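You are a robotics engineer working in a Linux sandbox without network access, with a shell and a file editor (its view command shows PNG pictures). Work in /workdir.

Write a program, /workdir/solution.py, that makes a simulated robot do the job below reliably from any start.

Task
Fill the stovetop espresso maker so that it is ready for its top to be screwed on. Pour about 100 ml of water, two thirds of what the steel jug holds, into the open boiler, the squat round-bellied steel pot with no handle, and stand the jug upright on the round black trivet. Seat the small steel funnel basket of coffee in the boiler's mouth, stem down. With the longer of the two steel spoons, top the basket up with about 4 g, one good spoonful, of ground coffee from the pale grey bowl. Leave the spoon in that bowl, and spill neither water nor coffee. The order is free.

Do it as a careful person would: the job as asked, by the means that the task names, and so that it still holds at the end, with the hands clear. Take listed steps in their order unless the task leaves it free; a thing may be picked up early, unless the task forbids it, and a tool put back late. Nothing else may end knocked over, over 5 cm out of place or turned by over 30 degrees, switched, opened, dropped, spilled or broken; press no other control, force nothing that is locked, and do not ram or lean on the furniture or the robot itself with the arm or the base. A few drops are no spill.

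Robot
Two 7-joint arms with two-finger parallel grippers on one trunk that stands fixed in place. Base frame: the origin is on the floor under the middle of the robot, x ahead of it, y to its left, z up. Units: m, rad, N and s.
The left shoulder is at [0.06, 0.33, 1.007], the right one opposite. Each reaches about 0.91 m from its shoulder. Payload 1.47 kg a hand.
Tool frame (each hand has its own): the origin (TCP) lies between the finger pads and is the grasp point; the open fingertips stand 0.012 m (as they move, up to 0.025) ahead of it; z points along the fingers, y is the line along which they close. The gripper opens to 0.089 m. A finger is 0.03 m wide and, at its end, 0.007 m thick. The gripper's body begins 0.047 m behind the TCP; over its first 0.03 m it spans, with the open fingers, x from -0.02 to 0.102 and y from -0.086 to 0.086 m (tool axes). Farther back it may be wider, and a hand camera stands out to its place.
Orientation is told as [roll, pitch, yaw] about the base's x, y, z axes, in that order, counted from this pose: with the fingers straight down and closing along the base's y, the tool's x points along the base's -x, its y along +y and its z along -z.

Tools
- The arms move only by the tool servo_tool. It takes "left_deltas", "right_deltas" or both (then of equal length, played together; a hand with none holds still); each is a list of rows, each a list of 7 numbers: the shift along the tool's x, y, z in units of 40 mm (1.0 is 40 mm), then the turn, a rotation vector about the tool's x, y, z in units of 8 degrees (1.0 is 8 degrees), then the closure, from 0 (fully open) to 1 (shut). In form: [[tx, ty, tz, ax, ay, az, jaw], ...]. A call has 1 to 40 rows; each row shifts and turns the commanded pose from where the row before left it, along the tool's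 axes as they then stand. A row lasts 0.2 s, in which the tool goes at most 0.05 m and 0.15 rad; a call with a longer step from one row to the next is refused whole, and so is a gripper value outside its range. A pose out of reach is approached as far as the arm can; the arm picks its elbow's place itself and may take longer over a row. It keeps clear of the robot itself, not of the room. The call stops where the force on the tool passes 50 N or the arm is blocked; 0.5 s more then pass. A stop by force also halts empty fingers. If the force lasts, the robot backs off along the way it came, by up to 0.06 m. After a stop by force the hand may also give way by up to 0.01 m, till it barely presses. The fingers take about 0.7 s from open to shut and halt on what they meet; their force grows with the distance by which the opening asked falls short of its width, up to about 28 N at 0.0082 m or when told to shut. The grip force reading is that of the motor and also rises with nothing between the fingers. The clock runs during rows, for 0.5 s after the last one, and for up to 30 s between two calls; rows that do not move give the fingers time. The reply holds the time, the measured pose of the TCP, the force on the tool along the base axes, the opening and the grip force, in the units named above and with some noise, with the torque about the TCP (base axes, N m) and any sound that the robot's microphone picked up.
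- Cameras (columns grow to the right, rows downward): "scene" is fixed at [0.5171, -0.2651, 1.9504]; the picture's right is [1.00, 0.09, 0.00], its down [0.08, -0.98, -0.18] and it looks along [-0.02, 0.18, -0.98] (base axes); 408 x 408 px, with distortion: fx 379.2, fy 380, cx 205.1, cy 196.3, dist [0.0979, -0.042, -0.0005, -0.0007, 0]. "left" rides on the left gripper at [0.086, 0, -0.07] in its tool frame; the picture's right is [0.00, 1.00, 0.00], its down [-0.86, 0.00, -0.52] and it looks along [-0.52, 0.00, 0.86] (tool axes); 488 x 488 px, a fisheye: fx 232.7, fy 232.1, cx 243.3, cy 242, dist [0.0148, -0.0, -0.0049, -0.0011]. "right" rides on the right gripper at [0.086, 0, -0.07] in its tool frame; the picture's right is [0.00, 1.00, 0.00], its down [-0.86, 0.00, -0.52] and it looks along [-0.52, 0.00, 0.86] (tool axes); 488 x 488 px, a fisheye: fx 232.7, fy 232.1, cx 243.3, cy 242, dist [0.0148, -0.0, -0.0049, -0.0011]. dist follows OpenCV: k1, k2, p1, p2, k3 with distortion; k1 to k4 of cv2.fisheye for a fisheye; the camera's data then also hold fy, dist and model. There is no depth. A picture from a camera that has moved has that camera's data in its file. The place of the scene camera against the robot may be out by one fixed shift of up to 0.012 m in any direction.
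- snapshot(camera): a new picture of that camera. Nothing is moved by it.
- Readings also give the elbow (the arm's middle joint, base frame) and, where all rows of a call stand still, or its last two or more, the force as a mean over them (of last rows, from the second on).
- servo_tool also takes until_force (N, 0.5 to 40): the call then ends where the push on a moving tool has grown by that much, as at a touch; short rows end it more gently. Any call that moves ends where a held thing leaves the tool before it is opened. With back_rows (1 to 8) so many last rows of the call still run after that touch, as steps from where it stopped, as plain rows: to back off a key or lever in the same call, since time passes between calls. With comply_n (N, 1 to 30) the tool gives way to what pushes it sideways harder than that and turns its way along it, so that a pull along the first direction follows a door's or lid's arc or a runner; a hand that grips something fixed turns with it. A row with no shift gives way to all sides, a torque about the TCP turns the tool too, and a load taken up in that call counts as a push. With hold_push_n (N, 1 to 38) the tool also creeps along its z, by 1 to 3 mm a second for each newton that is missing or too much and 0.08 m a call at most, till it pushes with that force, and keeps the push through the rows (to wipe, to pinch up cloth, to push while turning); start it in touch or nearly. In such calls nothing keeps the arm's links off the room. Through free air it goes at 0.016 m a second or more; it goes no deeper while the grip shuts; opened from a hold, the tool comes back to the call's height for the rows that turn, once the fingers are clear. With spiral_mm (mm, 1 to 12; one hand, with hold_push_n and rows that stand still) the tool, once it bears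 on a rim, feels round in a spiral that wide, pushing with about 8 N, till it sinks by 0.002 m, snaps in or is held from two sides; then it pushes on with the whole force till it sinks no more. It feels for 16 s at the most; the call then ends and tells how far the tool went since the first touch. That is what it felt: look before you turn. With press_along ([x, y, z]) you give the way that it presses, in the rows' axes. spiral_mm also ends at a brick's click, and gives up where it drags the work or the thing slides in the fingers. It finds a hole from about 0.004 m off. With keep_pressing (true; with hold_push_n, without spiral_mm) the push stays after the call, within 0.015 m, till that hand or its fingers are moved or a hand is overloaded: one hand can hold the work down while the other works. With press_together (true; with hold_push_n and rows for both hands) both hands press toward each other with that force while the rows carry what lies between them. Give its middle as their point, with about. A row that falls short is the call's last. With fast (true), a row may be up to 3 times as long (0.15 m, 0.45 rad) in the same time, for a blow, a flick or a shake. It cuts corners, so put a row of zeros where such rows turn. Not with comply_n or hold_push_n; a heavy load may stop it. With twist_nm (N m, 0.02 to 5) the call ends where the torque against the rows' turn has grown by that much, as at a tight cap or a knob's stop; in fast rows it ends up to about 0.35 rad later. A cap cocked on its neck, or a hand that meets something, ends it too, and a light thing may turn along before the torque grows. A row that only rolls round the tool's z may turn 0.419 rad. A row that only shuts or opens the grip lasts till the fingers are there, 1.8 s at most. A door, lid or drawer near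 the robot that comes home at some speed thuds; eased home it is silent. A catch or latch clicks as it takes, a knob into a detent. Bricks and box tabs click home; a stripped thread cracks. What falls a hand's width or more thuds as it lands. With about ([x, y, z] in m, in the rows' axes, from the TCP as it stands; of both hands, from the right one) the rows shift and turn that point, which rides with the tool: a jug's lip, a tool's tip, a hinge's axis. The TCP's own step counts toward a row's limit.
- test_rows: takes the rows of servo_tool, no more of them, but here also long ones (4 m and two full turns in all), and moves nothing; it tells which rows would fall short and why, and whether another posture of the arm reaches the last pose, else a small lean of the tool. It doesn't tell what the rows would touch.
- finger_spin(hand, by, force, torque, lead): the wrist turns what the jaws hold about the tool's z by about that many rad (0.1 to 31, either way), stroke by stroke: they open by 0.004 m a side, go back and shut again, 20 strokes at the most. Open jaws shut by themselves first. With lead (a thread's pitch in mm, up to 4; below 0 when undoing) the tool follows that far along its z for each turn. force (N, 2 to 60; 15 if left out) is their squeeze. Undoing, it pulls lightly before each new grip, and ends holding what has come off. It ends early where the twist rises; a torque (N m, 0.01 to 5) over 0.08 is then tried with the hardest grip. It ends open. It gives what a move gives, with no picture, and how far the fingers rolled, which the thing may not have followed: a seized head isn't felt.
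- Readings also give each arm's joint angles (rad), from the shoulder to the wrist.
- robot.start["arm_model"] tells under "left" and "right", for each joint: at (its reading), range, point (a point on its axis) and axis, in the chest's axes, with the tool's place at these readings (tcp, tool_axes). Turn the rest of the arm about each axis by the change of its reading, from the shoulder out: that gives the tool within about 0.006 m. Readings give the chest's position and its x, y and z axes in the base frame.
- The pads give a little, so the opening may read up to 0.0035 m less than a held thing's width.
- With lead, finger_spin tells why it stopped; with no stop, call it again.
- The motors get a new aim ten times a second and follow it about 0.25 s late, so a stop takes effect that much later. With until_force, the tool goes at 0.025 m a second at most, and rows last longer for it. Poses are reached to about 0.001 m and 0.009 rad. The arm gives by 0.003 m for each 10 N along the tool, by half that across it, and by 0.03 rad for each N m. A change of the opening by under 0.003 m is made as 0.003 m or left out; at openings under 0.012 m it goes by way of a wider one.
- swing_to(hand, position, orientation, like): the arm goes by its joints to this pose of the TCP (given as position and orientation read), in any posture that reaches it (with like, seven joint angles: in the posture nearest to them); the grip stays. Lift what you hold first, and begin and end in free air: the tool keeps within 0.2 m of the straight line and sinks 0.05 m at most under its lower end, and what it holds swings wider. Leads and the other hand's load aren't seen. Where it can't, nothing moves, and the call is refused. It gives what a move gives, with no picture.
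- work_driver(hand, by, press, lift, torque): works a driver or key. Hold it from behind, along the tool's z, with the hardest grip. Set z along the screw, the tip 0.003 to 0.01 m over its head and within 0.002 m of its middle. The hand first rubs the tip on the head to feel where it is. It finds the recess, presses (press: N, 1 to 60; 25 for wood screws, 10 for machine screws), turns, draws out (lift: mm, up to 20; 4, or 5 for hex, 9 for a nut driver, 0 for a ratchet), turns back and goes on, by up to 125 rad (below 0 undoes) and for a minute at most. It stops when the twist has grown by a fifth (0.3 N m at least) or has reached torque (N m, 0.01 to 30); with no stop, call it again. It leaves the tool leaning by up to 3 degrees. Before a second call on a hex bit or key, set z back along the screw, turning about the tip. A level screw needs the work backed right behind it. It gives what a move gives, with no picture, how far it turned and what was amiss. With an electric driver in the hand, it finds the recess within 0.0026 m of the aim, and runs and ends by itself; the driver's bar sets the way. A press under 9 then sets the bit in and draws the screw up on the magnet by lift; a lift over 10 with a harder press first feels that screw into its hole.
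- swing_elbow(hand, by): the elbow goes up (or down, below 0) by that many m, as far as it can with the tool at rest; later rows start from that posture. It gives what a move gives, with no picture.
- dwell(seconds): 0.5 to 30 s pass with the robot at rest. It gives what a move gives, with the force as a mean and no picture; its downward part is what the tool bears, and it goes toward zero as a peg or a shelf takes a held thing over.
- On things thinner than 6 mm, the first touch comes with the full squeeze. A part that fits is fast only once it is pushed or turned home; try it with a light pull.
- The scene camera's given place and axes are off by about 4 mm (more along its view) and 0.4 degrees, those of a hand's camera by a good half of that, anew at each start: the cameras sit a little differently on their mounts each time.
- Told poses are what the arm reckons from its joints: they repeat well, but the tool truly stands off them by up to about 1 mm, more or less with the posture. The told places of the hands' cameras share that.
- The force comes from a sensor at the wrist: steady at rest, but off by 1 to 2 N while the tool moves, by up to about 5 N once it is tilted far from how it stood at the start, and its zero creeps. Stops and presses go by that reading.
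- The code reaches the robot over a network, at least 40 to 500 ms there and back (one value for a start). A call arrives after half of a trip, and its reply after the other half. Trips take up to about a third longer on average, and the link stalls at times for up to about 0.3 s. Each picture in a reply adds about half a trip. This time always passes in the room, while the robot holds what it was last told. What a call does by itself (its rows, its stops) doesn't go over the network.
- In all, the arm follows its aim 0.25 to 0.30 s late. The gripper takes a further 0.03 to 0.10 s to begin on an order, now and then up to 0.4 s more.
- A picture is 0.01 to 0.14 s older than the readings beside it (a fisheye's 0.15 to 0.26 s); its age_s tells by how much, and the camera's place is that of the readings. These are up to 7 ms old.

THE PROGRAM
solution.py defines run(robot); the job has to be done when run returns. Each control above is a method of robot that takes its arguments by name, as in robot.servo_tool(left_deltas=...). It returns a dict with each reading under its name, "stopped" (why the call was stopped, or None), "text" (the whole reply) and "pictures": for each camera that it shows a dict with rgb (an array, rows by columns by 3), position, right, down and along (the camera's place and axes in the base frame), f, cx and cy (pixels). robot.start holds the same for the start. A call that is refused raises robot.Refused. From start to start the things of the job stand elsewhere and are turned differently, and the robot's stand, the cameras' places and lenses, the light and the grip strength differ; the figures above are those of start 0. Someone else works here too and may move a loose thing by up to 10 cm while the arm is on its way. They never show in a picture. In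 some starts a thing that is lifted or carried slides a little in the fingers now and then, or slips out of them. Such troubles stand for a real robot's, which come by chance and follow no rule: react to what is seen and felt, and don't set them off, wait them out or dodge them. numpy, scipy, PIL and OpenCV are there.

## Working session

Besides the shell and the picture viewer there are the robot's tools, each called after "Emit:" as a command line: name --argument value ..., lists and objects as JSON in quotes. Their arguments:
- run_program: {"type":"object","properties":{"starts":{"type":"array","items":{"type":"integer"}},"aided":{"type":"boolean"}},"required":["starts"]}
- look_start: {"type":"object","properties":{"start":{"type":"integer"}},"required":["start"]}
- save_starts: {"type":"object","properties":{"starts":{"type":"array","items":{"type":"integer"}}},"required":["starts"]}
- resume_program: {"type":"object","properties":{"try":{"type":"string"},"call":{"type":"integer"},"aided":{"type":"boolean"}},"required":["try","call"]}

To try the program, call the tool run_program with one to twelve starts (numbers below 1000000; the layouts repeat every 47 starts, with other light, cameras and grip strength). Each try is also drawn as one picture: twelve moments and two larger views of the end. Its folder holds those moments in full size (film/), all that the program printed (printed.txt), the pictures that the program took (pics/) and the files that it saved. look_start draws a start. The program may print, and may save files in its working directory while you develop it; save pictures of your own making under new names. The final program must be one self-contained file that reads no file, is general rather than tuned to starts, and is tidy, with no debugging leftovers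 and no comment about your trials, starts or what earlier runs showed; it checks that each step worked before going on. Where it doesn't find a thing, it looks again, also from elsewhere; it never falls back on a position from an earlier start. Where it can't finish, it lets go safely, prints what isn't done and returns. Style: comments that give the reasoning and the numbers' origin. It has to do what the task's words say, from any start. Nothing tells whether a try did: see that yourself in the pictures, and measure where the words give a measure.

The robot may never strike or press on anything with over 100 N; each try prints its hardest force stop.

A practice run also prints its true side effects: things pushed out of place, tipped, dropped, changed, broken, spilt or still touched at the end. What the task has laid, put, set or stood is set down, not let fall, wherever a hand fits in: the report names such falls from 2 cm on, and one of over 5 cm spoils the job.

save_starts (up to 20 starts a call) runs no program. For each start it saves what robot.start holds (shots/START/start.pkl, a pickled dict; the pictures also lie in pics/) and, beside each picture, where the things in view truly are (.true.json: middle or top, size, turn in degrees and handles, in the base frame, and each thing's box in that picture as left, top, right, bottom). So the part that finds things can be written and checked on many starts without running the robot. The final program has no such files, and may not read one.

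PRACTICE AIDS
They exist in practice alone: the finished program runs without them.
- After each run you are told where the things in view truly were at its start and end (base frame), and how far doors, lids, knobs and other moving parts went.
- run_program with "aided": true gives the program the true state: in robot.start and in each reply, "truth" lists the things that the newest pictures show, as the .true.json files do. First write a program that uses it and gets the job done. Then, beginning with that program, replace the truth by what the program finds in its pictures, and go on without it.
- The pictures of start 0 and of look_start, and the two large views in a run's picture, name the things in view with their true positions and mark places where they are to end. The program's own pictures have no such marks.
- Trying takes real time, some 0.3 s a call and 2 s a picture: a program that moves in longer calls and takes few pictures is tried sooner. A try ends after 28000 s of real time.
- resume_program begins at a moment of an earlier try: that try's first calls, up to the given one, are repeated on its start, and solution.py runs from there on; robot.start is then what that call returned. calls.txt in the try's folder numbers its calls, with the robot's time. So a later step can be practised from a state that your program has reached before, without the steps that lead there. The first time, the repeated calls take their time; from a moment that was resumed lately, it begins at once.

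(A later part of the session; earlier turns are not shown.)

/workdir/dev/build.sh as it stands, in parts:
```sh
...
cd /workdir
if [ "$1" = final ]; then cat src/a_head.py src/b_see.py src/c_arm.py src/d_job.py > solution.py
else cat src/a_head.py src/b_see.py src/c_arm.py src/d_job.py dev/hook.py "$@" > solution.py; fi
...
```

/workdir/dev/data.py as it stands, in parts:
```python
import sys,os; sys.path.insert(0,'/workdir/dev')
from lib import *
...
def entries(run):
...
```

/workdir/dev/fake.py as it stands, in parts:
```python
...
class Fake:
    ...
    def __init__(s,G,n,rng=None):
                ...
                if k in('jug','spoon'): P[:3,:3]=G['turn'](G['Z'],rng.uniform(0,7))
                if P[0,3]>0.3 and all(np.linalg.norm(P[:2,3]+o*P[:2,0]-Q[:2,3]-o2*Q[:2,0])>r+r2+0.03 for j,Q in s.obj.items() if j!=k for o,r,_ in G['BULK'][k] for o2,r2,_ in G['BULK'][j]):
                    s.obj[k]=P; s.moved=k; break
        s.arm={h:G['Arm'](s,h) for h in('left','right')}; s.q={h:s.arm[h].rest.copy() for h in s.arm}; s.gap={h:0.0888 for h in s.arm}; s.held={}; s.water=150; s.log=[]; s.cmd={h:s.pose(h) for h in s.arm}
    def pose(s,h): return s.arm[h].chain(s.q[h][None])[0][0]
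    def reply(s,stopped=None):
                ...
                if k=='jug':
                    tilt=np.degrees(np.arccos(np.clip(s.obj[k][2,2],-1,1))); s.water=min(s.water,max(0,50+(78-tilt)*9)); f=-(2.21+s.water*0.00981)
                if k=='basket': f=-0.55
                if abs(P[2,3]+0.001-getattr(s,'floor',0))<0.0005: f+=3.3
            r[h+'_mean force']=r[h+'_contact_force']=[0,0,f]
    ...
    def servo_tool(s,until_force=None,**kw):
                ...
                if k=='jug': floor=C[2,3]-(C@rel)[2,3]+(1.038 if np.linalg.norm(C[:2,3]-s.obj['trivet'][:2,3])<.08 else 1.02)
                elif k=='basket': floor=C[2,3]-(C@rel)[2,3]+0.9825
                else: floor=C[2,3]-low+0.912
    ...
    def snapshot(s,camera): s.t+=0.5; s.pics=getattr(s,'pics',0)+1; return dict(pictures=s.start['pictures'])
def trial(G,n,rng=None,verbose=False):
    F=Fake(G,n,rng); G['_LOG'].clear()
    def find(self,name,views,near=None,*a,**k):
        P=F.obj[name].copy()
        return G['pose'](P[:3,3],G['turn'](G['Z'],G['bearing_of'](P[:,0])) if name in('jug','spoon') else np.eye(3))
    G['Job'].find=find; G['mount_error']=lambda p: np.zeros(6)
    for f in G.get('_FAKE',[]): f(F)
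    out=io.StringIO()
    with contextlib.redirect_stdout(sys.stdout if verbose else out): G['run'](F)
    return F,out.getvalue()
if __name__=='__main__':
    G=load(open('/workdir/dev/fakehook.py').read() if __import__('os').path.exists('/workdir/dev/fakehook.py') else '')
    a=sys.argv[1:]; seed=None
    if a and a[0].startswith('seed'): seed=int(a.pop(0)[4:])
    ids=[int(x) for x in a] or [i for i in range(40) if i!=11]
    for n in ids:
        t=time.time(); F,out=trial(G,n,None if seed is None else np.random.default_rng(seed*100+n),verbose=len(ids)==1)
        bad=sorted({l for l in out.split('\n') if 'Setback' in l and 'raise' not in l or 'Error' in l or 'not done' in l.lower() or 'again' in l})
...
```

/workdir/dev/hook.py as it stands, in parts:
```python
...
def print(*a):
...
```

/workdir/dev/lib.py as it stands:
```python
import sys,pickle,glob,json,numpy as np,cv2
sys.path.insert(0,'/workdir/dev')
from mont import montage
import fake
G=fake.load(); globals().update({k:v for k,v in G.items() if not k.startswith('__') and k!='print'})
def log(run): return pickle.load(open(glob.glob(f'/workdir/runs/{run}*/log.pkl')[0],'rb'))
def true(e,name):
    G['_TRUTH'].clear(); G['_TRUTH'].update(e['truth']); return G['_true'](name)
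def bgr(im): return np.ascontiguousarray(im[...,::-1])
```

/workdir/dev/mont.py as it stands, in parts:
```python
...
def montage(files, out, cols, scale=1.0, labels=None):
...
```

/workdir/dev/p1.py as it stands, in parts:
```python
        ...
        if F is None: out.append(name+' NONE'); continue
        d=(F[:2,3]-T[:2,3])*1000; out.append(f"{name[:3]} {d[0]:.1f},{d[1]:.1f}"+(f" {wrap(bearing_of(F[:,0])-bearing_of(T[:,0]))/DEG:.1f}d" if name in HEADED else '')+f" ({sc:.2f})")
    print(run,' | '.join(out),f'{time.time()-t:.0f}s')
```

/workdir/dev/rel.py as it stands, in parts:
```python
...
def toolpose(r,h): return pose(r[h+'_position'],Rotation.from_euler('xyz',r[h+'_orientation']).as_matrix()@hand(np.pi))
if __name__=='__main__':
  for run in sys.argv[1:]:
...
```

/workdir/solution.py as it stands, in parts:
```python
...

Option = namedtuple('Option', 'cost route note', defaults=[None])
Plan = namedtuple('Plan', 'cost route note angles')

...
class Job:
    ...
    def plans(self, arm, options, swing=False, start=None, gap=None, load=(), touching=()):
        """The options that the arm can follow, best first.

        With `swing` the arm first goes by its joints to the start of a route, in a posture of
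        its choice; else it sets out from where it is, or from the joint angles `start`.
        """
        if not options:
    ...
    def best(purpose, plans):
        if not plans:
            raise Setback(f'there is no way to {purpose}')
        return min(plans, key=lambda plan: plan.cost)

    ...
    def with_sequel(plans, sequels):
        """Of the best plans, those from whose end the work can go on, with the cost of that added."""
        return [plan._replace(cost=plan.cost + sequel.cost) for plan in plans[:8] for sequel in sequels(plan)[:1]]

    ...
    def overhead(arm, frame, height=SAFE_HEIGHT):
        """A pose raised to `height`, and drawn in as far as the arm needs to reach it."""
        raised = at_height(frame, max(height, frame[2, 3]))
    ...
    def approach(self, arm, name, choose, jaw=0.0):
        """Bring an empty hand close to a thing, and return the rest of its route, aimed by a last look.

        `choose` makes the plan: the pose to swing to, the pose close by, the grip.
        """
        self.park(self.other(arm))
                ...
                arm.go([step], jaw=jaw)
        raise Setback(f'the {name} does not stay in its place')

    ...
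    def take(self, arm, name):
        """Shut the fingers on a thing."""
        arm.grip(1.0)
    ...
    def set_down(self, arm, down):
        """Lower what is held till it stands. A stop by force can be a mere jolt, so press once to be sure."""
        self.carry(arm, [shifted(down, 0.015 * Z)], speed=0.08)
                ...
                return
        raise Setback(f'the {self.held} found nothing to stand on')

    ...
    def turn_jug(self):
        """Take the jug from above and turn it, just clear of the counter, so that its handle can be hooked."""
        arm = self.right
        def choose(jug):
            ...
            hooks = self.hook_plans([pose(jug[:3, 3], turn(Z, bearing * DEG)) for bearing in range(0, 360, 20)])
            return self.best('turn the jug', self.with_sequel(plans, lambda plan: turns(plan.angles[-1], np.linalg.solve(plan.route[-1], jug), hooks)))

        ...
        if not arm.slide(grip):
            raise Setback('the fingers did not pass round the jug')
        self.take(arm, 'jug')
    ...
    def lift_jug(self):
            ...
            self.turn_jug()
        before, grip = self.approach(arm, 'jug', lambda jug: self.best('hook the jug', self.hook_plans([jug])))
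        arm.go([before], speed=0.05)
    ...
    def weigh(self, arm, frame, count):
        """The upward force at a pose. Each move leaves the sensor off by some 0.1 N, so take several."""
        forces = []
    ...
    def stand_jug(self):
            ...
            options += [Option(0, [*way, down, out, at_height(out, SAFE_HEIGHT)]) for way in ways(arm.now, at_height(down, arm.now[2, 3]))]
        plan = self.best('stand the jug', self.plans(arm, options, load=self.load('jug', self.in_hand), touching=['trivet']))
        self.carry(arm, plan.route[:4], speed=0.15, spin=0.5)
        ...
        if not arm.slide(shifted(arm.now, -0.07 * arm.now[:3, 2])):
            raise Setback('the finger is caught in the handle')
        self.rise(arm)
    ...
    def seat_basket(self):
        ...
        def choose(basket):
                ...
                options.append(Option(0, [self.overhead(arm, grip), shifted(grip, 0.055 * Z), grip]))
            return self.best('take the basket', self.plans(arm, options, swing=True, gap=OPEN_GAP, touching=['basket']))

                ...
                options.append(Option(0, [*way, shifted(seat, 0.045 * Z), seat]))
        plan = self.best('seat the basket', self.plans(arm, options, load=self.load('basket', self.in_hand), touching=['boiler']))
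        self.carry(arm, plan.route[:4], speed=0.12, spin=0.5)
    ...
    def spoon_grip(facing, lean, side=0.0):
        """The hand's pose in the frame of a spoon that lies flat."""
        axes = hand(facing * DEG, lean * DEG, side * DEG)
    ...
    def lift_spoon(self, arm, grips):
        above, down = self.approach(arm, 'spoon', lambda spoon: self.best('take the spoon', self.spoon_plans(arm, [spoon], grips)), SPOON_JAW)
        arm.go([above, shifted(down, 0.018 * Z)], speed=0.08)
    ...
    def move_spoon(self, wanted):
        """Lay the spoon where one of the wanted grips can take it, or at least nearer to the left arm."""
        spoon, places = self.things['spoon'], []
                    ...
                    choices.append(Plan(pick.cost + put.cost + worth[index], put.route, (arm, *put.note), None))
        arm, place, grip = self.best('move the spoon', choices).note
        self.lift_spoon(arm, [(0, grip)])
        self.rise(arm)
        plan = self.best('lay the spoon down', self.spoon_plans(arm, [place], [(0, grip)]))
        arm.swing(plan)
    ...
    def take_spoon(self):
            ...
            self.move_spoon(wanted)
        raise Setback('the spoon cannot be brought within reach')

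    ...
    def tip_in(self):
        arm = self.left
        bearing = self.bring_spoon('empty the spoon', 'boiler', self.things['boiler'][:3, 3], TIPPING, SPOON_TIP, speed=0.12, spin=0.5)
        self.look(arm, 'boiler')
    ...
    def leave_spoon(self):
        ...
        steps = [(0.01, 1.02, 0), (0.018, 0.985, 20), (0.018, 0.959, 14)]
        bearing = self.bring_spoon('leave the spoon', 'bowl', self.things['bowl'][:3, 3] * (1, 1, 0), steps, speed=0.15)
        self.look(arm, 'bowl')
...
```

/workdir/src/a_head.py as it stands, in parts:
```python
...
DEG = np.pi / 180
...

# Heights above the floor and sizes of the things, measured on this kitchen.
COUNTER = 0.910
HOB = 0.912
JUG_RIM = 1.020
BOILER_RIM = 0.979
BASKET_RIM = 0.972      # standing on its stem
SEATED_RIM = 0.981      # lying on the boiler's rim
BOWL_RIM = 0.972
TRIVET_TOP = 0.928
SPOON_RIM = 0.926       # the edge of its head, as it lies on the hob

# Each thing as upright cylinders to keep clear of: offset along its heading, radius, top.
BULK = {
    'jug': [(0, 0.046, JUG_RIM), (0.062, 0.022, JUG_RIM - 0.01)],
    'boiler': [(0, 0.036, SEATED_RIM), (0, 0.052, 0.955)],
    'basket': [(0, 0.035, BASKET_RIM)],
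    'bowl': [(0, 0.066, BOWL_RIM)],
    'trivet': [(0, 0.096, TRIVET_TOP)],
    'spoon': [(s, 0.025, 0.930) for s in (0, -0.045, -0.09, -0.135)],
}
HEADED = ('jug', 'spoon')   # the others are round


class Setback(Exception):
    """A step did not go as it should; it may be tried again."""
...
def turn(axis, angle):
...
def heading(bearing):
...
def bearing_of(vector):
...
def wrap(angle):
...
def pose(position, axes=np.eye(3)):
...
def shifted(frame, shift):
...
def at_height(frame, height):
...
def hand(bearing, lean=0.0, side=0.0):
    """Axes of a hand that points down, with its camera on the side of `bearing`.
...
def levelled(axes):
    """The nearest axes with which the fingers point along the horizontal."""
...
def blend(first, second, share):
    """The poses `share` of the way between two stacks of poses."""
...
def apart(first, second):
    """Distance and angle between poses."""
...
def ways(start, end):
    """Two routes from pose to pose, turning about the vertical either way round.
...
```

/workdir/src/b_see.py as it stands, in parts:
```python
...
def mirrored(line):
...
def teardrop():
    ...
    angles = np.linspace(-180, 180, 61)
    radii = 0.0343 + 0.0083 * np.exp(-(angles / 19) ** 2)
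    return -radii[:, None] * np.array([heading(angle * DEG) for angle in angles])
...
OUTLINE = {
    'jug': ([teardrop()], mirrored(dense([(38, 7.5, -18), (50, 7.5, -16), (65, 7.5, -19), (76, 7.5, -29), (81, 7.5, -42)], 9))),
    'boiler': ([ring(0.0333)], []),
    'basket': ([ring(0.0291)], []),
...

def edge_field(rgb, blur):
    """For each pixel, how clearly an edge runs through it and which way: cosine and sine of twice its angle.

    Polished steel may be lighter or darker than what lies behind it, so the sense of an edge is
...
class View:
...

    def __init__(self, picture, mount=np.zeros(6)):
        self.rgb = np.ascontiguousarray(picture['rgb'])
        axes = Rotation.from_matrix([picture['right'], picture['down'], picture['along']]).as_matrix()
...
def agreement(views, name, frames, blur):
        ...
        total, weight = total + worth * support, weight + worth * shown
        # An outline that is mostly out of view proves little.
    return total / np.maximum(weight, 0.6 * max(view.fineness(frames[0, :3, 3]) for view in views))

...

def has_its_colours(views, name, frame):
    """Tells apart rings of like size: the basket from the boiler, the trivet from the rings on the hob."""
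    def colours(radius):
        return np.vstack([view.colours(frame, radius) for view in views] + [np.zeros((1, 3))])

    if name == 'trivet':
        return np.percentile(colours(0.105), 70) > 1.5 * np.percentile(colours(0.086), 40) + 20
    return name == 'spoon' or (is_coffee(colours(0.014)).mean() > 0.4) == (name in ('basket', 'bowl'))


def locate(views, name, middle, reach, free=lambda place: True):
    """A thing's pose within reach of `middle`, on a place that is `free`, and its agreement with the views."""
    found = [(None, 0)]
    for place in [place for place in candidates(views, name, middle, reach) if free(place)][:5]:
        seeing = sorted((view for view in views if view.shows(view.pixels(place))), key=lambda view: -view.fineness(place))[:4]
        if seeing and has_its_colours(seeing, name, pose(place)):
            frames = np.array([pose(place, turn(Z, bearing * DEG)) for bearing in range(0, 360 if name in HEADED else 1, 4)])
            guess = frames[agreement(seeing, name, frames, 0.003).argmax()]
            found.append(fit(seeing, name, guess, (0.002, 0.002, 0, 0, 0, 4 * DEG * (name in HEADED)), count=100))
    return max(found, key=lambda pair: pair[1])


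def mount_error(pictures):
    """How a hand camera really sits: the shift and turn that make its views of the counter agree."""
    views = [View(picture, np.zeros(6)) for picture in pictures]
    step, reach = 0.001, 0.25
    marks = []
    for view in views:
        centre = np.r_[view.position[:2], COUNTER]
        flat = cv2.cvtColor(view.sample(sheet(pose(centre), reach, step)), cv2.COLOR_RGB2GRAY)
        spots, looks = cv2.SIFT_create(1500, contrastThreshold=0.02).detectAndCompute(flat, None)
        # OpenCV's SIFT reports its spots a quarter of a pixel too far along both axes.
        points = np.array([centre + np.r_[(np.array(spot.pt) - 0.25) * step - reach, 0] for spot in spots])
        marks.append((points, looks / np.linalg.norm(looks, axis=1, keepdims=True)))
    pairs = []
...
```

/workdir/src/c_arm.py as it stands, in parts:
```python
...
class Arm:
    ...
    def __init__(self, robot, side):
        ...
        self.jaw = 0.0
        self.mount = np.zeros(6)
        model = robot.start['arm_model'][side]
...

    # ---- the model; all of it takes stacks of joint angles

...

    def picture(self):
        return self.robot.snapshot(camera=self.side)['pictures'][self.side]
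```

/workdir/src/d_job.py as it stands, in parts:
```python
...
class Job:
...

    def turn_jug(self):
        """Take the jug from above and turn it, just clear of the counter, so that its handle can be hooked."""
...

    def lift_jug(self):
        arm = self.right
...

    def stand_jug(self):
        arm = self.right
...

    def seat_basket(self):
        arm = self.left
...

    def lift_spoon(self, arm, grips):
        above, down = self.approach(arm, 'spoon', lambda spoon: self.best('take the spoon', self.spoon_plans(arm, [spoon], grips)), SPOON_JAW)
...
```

```bash
cd /workdir && cat > dev/p2.py <<'E'
import sys,time,collections; sys.path.insert(0,'/workdir/dev')
from data import *
def which(e):
    t=e['tag']
    if 'look' not in t: return None
    if 'turn_jug' in t or 'lift_jug' in t: return 'jug'
    if 'pour' in t: return 'boiler'
    if 'stand_jug' in t: return None
    if 'seat_basket/approach' in t: return 'basket'
    if 'seat_basket' in t: return 'boiler'
    if 'lift_spoon' in t: return 'spoon'
    if 'scoop' in t or 'leave' in t: return 'bowl'
    if 'tip_in' in t: return 'seated'
if __name__=='__main__':
  for run in sys.argv[1:]:
    out=collections.defaultdict(list)
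    for e in entries(run):
        name=which(e)
        if not name: continue
        T=true(e,'boiler' if name=='seated' else name)
        if name=='seated': name='basket'; T[2,3]=SEATED_RIM
        F,sc=locate([e['view']],name,T[:3,3]+(0.03,-0.02,0),0.13)
        key=e['tag'].replace('/look','').replace('g/','')
        if F is None: out[key].append('NONE'); continue
        d=(F[:2,3]-T[:2,3])*1000; out[key].append(f"{d[0]:.1f},{d[1]:.1f}"+(f" {wrap(bearing_of(F[:,0])-bearing_of(T[:,0]))/DEG:.0f}d" if name in HEADED else '')+f" ({sc:.2f})")
    for k,v in out.items(): print(run,k,' | '.join(v))
E
time python dev/p2.py 028_start0 028_start2 028_start4 028_start7
```

```text
028_start0 turn_juapproach -1.6,-0.9 1d (0.55) | -1.9,-0.9 1d (0.55) | -1.9,-1.1 1d (0.50)
028_start0 lift_juapproach -0.2,-1.5 -3d (0.52) | -1.8,-0.6 -3d (0.49) | -1.6,-0.0 -3d (0.51)
028_start0 pour -12.8,69.9 (0.24) | -1.8,0.7 (0.50) | -1.7,0.4 (0.50) | -1.7,0.3 (0.49) | -1.9,0.3 (0.51)
028_start2 lift_juapproach -0.1,-3.1 -2d (0.49) | -0.8,-2.5 -3d (0.50) | -0.5,-1.8 -4d (0.44)
028_start2 pour -61.1,-26.4 (0.34) | 0.8,-0.4 (0.55) | 1.1,-0.4 (0.55) | 0.9,-0.5 (0.54) | 1.0,-0.6 (0.55) | 0.6,-0.6 (0.54) | 0.8,-0.7 (0.52) | 0.9,-0.5 (0.53)
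028_start2 seat_basket/approach 2.7,-2.3 (0.71) | 1.0,-1.0 (0.72) | 0.8,-1.1 (0.73)
028_start2 seat_basket 11.2,0.9 (0.30) | 28.5,8.1 (0.32)
028_start2 lift_spoon/approach -0.7,0.6 0d (0.51) | -0.7,-0.2 0d (0.45) | -1.3,-0.2 0d (0.37) | 0.1,-2.7 -1d (0.44) | 1.3,-3.3 -1d (0.47) | 0.2,-3.8 -1d (0.42)
028_start2 scoop NONE
028_start2 tip_in 0.4,-2.0 (0.38)
028_start2 leave_spoon NONE
028_start4 lift_juapproach -0.3,-0.3 -3d (0.51) | 0.4,-0.2 -3d (0.48) | -0.5,0.2 -3d (0.45)
028_start4 pour -70.2,19.7 (0.28) | 0.8,0.4 (0.60) | 0.4,0.2 (0.59) | 0.6,0.0 (0.58) | 0.7,-0.3 (0.59)
028_start4 seat_basket/approach 0.1,-1.0 (0.70) | 0.3,-1.1 (0.71) | 0.5,-1.1 (0.71)
028_start4 seat_basket 1.3,-0.7 (0.33) | NONE
028_start4 lift_spoon/approach 0.8,-1.9 -0d (0.47) | -1.2,-1.1 -0d (0.46) | -1.5,-1.2 -0d (0.45)
028_start4 scoop -10.0,14.8 (0.15)
028_start4 tip_in 1.4,1.1 (0.48)
028_start4 leave_spoon NONE
028_start7 turn_juapproach -0.8,0.4 1d (0.57) | -0.7,0.2 1d (0.56) | -0.4,1.1 -122d (0.39)
028_start7 lift_juapproach -1.2,-0.3 3d (0.46) | -0.7,0.7 3d (0.51) | -0.5,0.3 4d (0.54)
028_start7 pour -17.7,-47.0 (0.30) | -0.5,0.4 (0.57) | -0.9,0.1 (0.55) | -0.5,0.4 (0.56)
028_start7 seat_basket/approach 1.0,1.2 (0.72) | 0.2,1.0 (0.72) | 0.4,0.8 (0.73)
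real	0m27.527s
user	0m26.379s
sys	0m1.019s
```

```bash
cd /workdir && cat > tmp/a.py <<'E'
import sys; sys.path.insert(0,'dev')
from data import *
E=list(entries('028_start4')); E7=list(entries('028_start7'))
sel=[[e for e in E7 if 'turn_jug' in e['tag']][2]]+[e for e in E if any(k in e['tag'] for k in('seat_basket/inspect','g/seat_basket/look','g/seat_basket','lift_spoon/inspect','scoop','tip_in','leave')) and 'approach' not in e['tag']]
print([e['tag'] for e in sel])
montage([bgr(e['pic']['rgb']) for e in sel],'tmp/m.png',5,0.58,[e['tag'][-18:] for e in sel])
E
python tmp/a.py
```

```text
['turn_jug/approach/look', 'g/seat_basket/inspect', 'g/seat_basket/look', 'g/seat_basket/look', '_run_code/g/seat_basket', '_run_code/g/seat_basket', 'g/lift_spoon/inspect', 'g/scoop/look', 'g/scoop/inspect', 'g/tip_in/look', '_run_code/g/tip_in', '_run_code/g/tip_in', '_run_code/g/tip_in', 'g/leave_spoon/look', '_run_code/g/leave_spoon']
```

View /workdir/tmp/m.png

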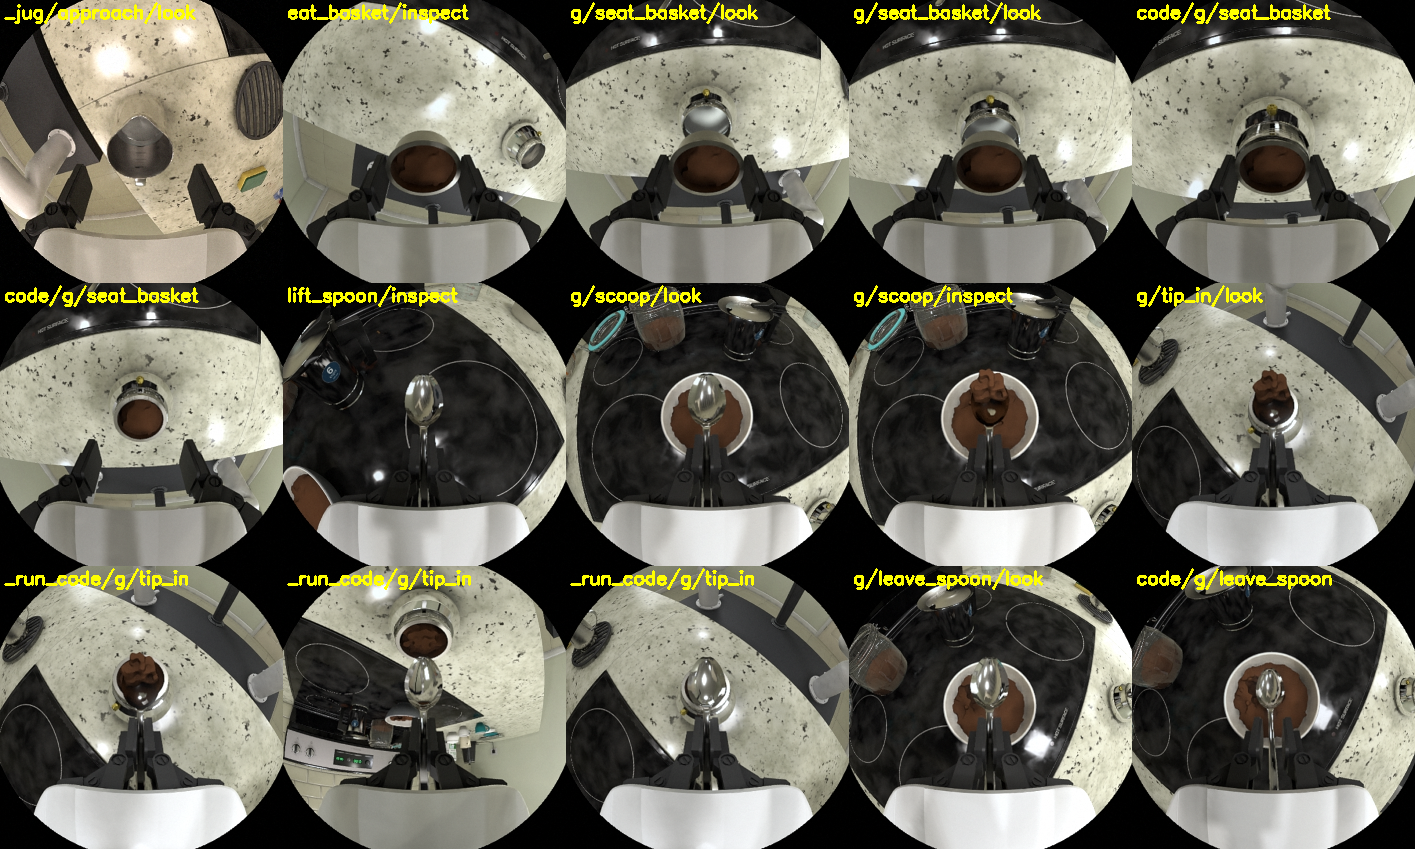

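```bash
cd /workdir && cat > tmp/a.py <<'E'
import sys; sys.path.insert(0,'dev')
from data import *
from scipy.optimize import minimize
D=[]
for r in ('028_start0','028_start2','028_start4','028_start7'):
    for e in entries(r):
        if 'jug/approach' in e['tag'] or ('survey' in e['tag'] and e['cam']=='right'):
            T=true(e,'jug'); v=e['view']
            if not v.shows(v.pixels(T[:3,3])) or v.fineness(T[:3,3])<800: continue
            F,sc=fit([v],'jug',T,(0.002,0.002,0,0,0,0),count=100); D.append((v,F))
print(len(D))
def tear(p):
    a=np.linspace(-180,180,61); g=np.exp(-(a/p[2])**2)
    P=-(p[0]+p[1]*g)[:,None]/1000*np.array([heading(x*DEG) for x in a]); P[:,2]=(p[3]*g+p[4])/1000; return [P]
def sc(lines,blur=0.001): return np.mean([(lambda s:s[0][0]/max(s[1][0],0.5))(v.support(F[None],lines,blur)) for v,F in D])
r=minimize(lambda p:-sc(tear(p)),[34.3,8.3,19,0,0],method='Powell'); print(r.x.round(1),r.fun,sc(tear([34.3,8.3,19,0,0])))
# handle: evidence map over (x, z) for edges running in the handle's plane
from itertools import product
for hw in (6,7.5,9):
  def hd(p): return mirrored(dense([(p[i],hw,p[i+1]) for i in range(0,10,2)],9))
  p0=np.array([38,-18,50,-16,65,-19,76,-29,81,-42.]); 
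  r=minimize(lambda p:-sc(hd(p),0.0014)+2e-4*((p-p0)**2).sum(),p0,method='Powell',options=dict(maxiter=4)); print(hw,r.x.round(1),r.fun,sc(hd(p0),0.0014))
ims=[]
for v,F in sorted(D,key=lambda d:-d[0].fineness(d[1][:3,3]))[:14:2]:
    c=v.pixels(F[:3,3]+0.02*F[:3,0]-0.02*Z); k=330/(v.fineness(F[:3,3])*0.15); A=np.array([[k,0,165-k*c[0]],[0,k,165-k*c[1]]])
    im=cv2.warpAffine(bgr(v.rgb),A,(330,330),flags=cv2.INTER_CUBIC)
    for line in sum(OUTLINE['jug'],[]):
        for p in v.pixels(line@F[:3,:3].T+F[:3,3])@A[:,:2].T+A[:,2]: cv2.circle(im,tuple(int(x) for x in p.round()),1,(0,0,255),-1)
    ims.append(im)
montage(ims,'tmp/m.png',4)
E
python tmp/a.py
```

```text
27
[34.1  8.5 19.1 -0.4 -0.3] -0.5849019433069468 0.5809038262196529
6 [ 42.1 -13.1  50.8 -10.1  65.5 -18.8  78.  -28.6  79.1 -40.6] -0.2095940493864997 0.15731248695407074
7.5 [ 42.1 -13.9  51.5 -10.7  66.  -18.7  78.3 -28.2  78.9 -39.7] -0.2447455741275963 0.17924090937503132
9 [ 43.6 -13.8  52.4 -12.   65.7 -18.6  78.1 -28.2  79.3 -39. ] -0.22116617794012886 0.16633114913491365
```

View /workdir/tmp/m.png

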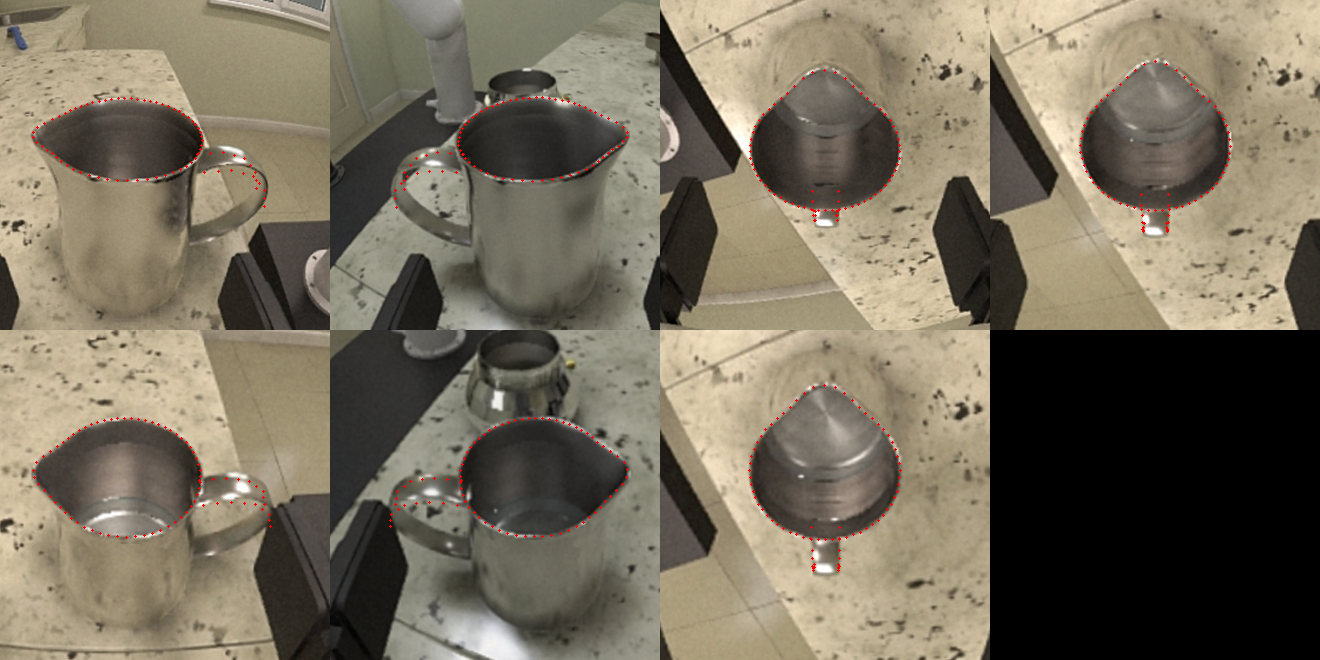

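```bash
cd /workdir && cat > tmp/b.py <<'E'
exec(open('tmp/a.py').read().split('def tear')[0])
def sc(lines,blur=0.001): return np.mean([(lambda s:s[0][0]/max(s[1][0],0.5))(v.support(F[None],lines,blur)) for v,F in D if v.fineness(F[:3,3])>1100])
A=np.radians([115,90,65,40,15,-10,-35,-60,-85]); c=np.array([52,-40.])
def pts(p): return c+p[:,None]*np.c_[np.cos(A),np.sin(A)]
def hd(p,hw=7.5): return mirrored(dense([(x,hw,z) for x,z in pts(p)],17))
p0=np.array([28,29,29,29,28,28,29,32,37.])
for blur in(0.002,0.001):
    r=minimize(lambda p:-sc(hd(p),blur)+1e-4*((p-p0)**2).sum()+1e-3*(np.diff(p,2)**2).sum(),p0,method='Nelder-Mead',options=dict(initial_simplex=np.vstack([p0,p0+1.5*np.eye(9)]),maxfev=500)); p0=r.x; print(pts(r.x).round(1).tolist(),r.fun)
print([round(sc(hd(p0,hw)),3) for hw in(6,6.5,7,7.5,8,8.5)])
E
python tmp/b.py
```

```text
27
[[40.5, -15.2], [52.0, -12.6], [63.5, -15.3], [72.9, -22.5], [78.6, -32.9], [80.0, -44.9], [76.3, -57.0], [67.7, -67.2], [54.9, -73.6]] -0.19056425033359273
[[40.5, -15.3], [52.0, -12.6], [63.6, -15.2], [72.9, -22.5], [78.2, -33.0], [79.2, -44.8], [75.5, -56.4], [67.4, -66.6], [54.9, -73.5]] -0.260333971118148
[np.float64(0.216), np.float64(0.238), np.float64(0.253), np.float64(0.263), np.float64(0.262), np.float64(0.251)]
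```

```bash
cd /workdir && cp src/d_job.py dev/d_job_v2.py && python - <<'E'
s=open('src/a_head.py').read()
a=s.index("# Heights above the floor"); b=s.index("class Setback")
s=s[:a]+'''# Heights above the floor and sizes of the things, measured on this kitchen.
COUNTER = 0.910
HOB = 0.912
# A thing's frame lies in the middle of its rim. The jug's x points to its handle; the
# spoon's rim is the edge of its head, and its x points to the tip.
RIM = {'bowl': 0.972, 'basket': 0.972, 'trivet': 0.928, 'jug': 1.020, 'boiler': 0.979, 'spoon': 0.926}
HEADED = ('jug', 'spoon')   # the others are round
JUG_HEIGHT = RIM['jug'] - COUNTER
SEATED_RIM = 0.981          # of the basket, when its flange lies on the boiler

# Each thing as upright cylinders to keep clear of: offset along its x, radius, top over its rim.
BULK = {
    'jug': [(0, 0.046, 0), (0.062, 0.022, -0.01)],
    'boiler': [(0, 0.036, 0.002), (0, 0.052, -0.024)],
    'basket': [(0, 0.035, 0)],
    'bowl': [(0, 0.066, 0)],
    'trivet': [(0, 0.096, 0)],
    'spoon': [(offset, 0.025, 0.004) for offset in (0, -0.045, -0.09, -0.135)],
}


'''+s[b:]
open('src/a_head.py','w').write(s)

s=open('src/b_see.py').read()
s=s.replace("mirrored(dense([(38, 7.5, -18), (50, 7.5, -16), (65, 7.5, -19), (76, 7.5, -29), (81, 7.5, -42)], 9))),",
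 "\n            mirrored(dense([(x, 7.7, z) for x, z in ((41, -15), (52, -12.6), (63.5, -15), (73, -22.5), (78, -33), (79, -45))], 11))),").replace("[teardrop()], \n","[teardrop()],\n")
s=s.replace("0.0343 + 0.0083","0.0341 + 0.0085")
s=s.replace('''        # An outline that is mostly out of view proves little.
    return''','''    # An outline that is mostly out of view proves little.
    return''')
a=s.index("def has_its_colours"); b=s.index("def mount_error")
s=s[:a]+'''def has_its_colours(views, name, frame):
    """Tells apart rings of like size: the basket from the boiler, the trivet from the rings on the hob."""
    def colours(radius):
        return np.vstack([view.colours(frame, radius) for view in views] + [np.zeros((1, 3))])

    if name == 'trivet':
        return np.percentile(colours(0.105), 70) > 1.5 * np.percentile(colours(0.086), 40) + 20
    if name == 'bowl':
        return is_coffee(colours(0.035)).mean() > 0.3
    return name == 'spoon' or (is_coffee(colours(0.014)).mean() > 0.4) == (name == 'basket')


def locate(views, name, guess, reach, free):
    """A thing's pose, at the height of a guess and within reach of it, on a place that is `free`; or None."""
    found = [(None, SURE)]
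    spread = (0.002, 0.002, 0, 0, 0, 3 * DEG * (name in HEADED))
    places = [place for place in candidates(views, name, guess[:3, 3], reach) if free(place)]
    for frame in [guess] + [pose(place) for place in places[:5]]:
        place = frame[:3, 3]
        seeing = sorted((view for view in views if view.shows(view.pixels(place))), key=lambda view: -view.fineness(place))[:4]
        if not seeing or not has_its_colours(seeing, name, frame):
            continue
        if name in HEADED and frame is not guess:
            for blur in (0.003, 0.0014):
                frames = np.array([pose(frame[:3, 3], turn(Z, bearing * DEG)) for bearing in range(0, 360, 4)])
                frame = fit(seeing, name, frames[agreement(seeing, name, frames, blur).argmax()], spread, count=50)[0]
        fitted, score = fit(seeing, name, frame, spread, count=100)
        # A thing is seldom moved, so a fit where it last stood needs less proof.
        found.append((fitted, score + 0.08 * (frame is guess)))
    locate.scores = sorted((round(float(pair[1]), 2) for pair in found[1:]), reverse=True)
    return max(found, key=lambda pair: pair[1])[0]


'''+s[b:]
s=s.replace('''

def edge_field''','''# The agreement that counts as a find. Speckles and other things' edges reach about 0.3.
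SURE = 0.36


def edge_field''',1).replace("}\n# The agreement","}\n# The agreement")
open('src/b_see.py','w').write(s)
E
cat > src/d_job.py <<'E'


# ---------------------------------------------------------------- the job

Option = namedtuple('Option', 'cost route note', defaults=[None])
Plan = namedtuple('Plan', 'cost route note angles')
# The way of a `point` of a held thing at a `target`: steps of how far it is along a bearing from
# the target's middle, how far over its rim, and by how many degrees the held thing's x is dipped.
Path = namedtuple('Path', 'target point steps')

OPEN_GAP = 0.089
# The opening of the shut fingers when they hold each thing.
HELD_GAP = {'jug': (0.070, 0.087), 'basket': (0.058, 0.073), 'spoon': (0.0045, 0.018)}
# How far each thing is apt to slide along the tool's axes and to turn about them.
SLACK = {'jug': (0.012, 0.002, 0.006, 3 * DEG, 6 * DEG, 3 * DEG),
         'basket': (0.003, 0.001, 0.006, 2 * DEG, 3 * DEG, 0),
         'spoon': (0.004, 0.001, 0.004, 5 * DEG, 6 * DEG, 4 * DEG)}
# What is carried, as spheres (x, y, z, radius) in its own frame.
LOAD = {
    'jug': [(*(0.028 * heading(angle * DEG))[:2], -0.095, 0.016) for angle in range(0, 360, 60)]
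    + [(0, 0, -0.03, 0.045), (0.06, 0, -0.045, 0.03)],
    'basket': [(0, 0, -0.005, 0.035), (0, 0, -0.048, 0.012)],
    'spoon': [(0.012, 0, 0.004, 0.018), (-0.012, 0, 0.004, 0.018), (-0.15, 0, -0.003, 0.012)],
}
# From this height up, a hand's joints may swing it about over everything on the counter.
SAFE_HEIGHT = 1.13

# Where the left hand looks over the counter from (x, y, z, bearing, lean); the right hand mirrors it.
# The views differ in place, bearing and lean, so that they also show how the camera sits.
SURVEY = [(0.42, 0.27, 1.16, -100, 10), (0.54, 0.14, 1.18, -15, 30), (0.37, 0.20, 1.13, 25, 10)]

# The jug is held from the side with one finger through its handle, whose opening spans 0.945
# to 0.995. Should it slide, it hangs on that finger, 0.02 lower; so it is carried with the
# fingers level and its base 0.045 over the boiler. The finger under the spout needs 0.035 over
# the rim. The spout stays 0.01 short of the middle, as the water leaves it forward.
JUG_GRIP_HEIGHT = 0.969
POURING = Path('boiler', (-0.043, 0, 0), [(0.01, 0.155, 0), (0.01, 0.135, -25), (0.01, 0.11, -50),
                                          (0.01, 0.075, -50), (0.01, 0.035, -62), (0.01, 0.035, -86)])
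STANDING = Path('trivet', (0, 0, -JUG_HEIGHT), [(0, 0.095, 0), (0, 0.04, 0), (0, 0, 0)])
WATER_ML = 100
JUG_ML = 150    # as 100 ml are two thirds of it
# Degrees of tilt, and the millilitres that stay in this jug at that tilt (measured).
TILTS, KEPT_ML = np.array([(62, 190), (66, 150), (70, 114), (74, 83), (78, 59), (81, 45), (83.5, 35), (86, 26)]).T
NEWTON_PER_ML = 0.00981

# The fingertips reach 0.021 below the basket's flange, so that it may slide in them and stay. They
# come to rest on the boiler's rim with the cup inside it. The first step leaves the rim in view.
BASKET_GRIP_DEPTH = 0.0015
SEATING = Path('boiler', (0, 0, 0), [(-0.045, 0.097, 0), (0, 0.097, 0), (0, 0.045, 0), (0, 0.02, 0)])

# The spoon is pinched by its neck. There it arches highest over the hob and is nearly square;
# further back it is flat and rolls over between the pads.
SPOON_GRIP_BACK = 0.060
SPOON_JAW = 0.7
# The coffee lies 0.02 under the bowl's rim. The head goes in steeply, flattens as it goes on, and rises level.
SCOOPING = Path('bowl', (0, 0, 0), [(0, 0.048, 0), (-0.012, 0.018, 40), (-0.004, -0.016, 40), (0.011, -0.024, 28),
                                    (0.017, -0.014, 15), (0.016, 0.013, 0), (0.005, 0.038, 0)])
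# Coffee starts to slide off the tip at about 30 degrees, and the last of it goes at 70.
TIPPING = Path('boiler', (0.029, 0, 0), [(-0.04, 0.045, 0), (0.016, 0.035, 0), (0.016, 0.02, 0), (0.010, 0.008, 25),
                                         (0.004, 0.007, 45), (-0.002, 0.009, 80), (-0.002, 0.02, 80)])
# The head on the coffee and the handle on the rim, with most of the weight inside the bowl.
LEAVING = Path('bowl', (0, 0, 0), [(0.01, 0.048, 0), (0.018, 0.013, 20), (0.018, -0.013, 14)])


class Job:
    def __init__(self, robot):
        self.robot = robot
        self.left, self.right = Arm(robot, 'left'), Arm(robot, 'right')
        self.things = {}            # name: frame, for what stands about
        self.holder = None          # the arm that holds something,
        self.held = None            # that thing's name,
        self.in_hand = None         # its frame in the tool's,
        self.origin = None          # and the frame in which it stood
        self.kept = JUG_ML          # millilitres left by the steepest tilt so far
        self.weighed = 0.0          # millilitres gone by weight
        self.seated = False         # the basket lies in the boiler
        self.tipped = False         # the spoon has been tipped over the basket

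    def other(self, arm):
        return self.left if arm is self.right else self.right

    # ---- planning

    def distances(self, balls, touching):
        """From spheres (x, y, z, radius) to each standing thing that they may not touch."""
        found = []
        for name, thing in self.things.items():
            for offset, radius, top in BULK[name] if name not in touching else []:
                aside = np.linalg.norm(balls[..., :2] - thing[:2, 3] - offset * thing[:2, 0], axis=-1) - radius
                above = balls[..., 2] - thing[2, 3] - top
                found.append(np.hypot(aside.clip(0), above.clip(0)) + np.maximum(aside, above).clip(None, 0) - balls[..., 3])
        return found

    def clearances(self, arm, balls, touching):
        """For an arm's stacks of spheres, the least distance to each obstacle."""
        centres, radii = balls[..., :3], balls[..., 3]
        # Jars and pans stand well behind the things of the job; none of them is higher than 1.15.
        back = max([0.7] + [thing[0, 3] + BULK[name][0][1] for name, thing in self.things.items()]) + 0.1
        gaps = self.distances(balls, touching) + [np.maximum(back - centres[..., 0], centres[..., 2] - 1.15) - radii]
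        # The fingers may go down to the counter, the rest may not.
        gaps.append(centres[..., 4:, 2] - radii[..., 4:] - HOB)
        other = self.other(arm)
        load = self.load(self.held, self.in_hand) if other is self.holder else []
        gaps.append(np.min([np.linalg.norm(centres - ball[:3], axis=-1) - radii - ball[3] - 0.02
                            for ball in other.balls(other.read('joint angles')[None], other.gap, load)[0]], 0))
        return np.stack([gap.min(-1) for gap in gaps], -1)

    @staticmethod
    def load(name, in_hand):
        return [(*(in_hand @ (x, y, z, 1))[:3], radius) for x, y, z, radius in LOAD[name]]

    def plans(self, arm, options, swing=False, start=None, gap=OPEN_GAP, load=(), touching=()):
        """The options that the arm can follow, best first.

        With `swing` the arm first goes by its joints to the start of a route, in a posture of
        its choice; else it sets out from where it is, or from the joint angles `start`.
        """
        if not options:
            return []
        routes = np.array([option.route for option in options])
        start = arm.read('joint angles') if start is None else start
        if swing:
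            angles = arm.postures(routes[:, 0])
            routes = np.repeat(routes, len(angles) // len(options), 0)
            trail = [start + (angles - start) * share for share in (0.2, 0.4, 0.6, 0.8, 1)]
        else:
            angles = np.tile(start, (len(options), 1))
            routes = np.concatenate([arm.chain(angles)[0][:, None], routes], 1)
            trail = []
        first, miss = max(len(trail) - 1, 0), apart(arm.chain(angles)[0], routes[:, 0])[0]
        for leg in range(routes.shape[1] - 1):
            distance, angle = apart(routes[:, leg], routes[:, leg + 1])
            count = int(max(distance.max() / 0.05, angle.max() / 0.3)) + 1
            for step in range(count):
                goals = blend(routes[:, leg], routes[:, leg + 1], (step + 1) / count)
                angles = arm.follow(angles, goals, 3)
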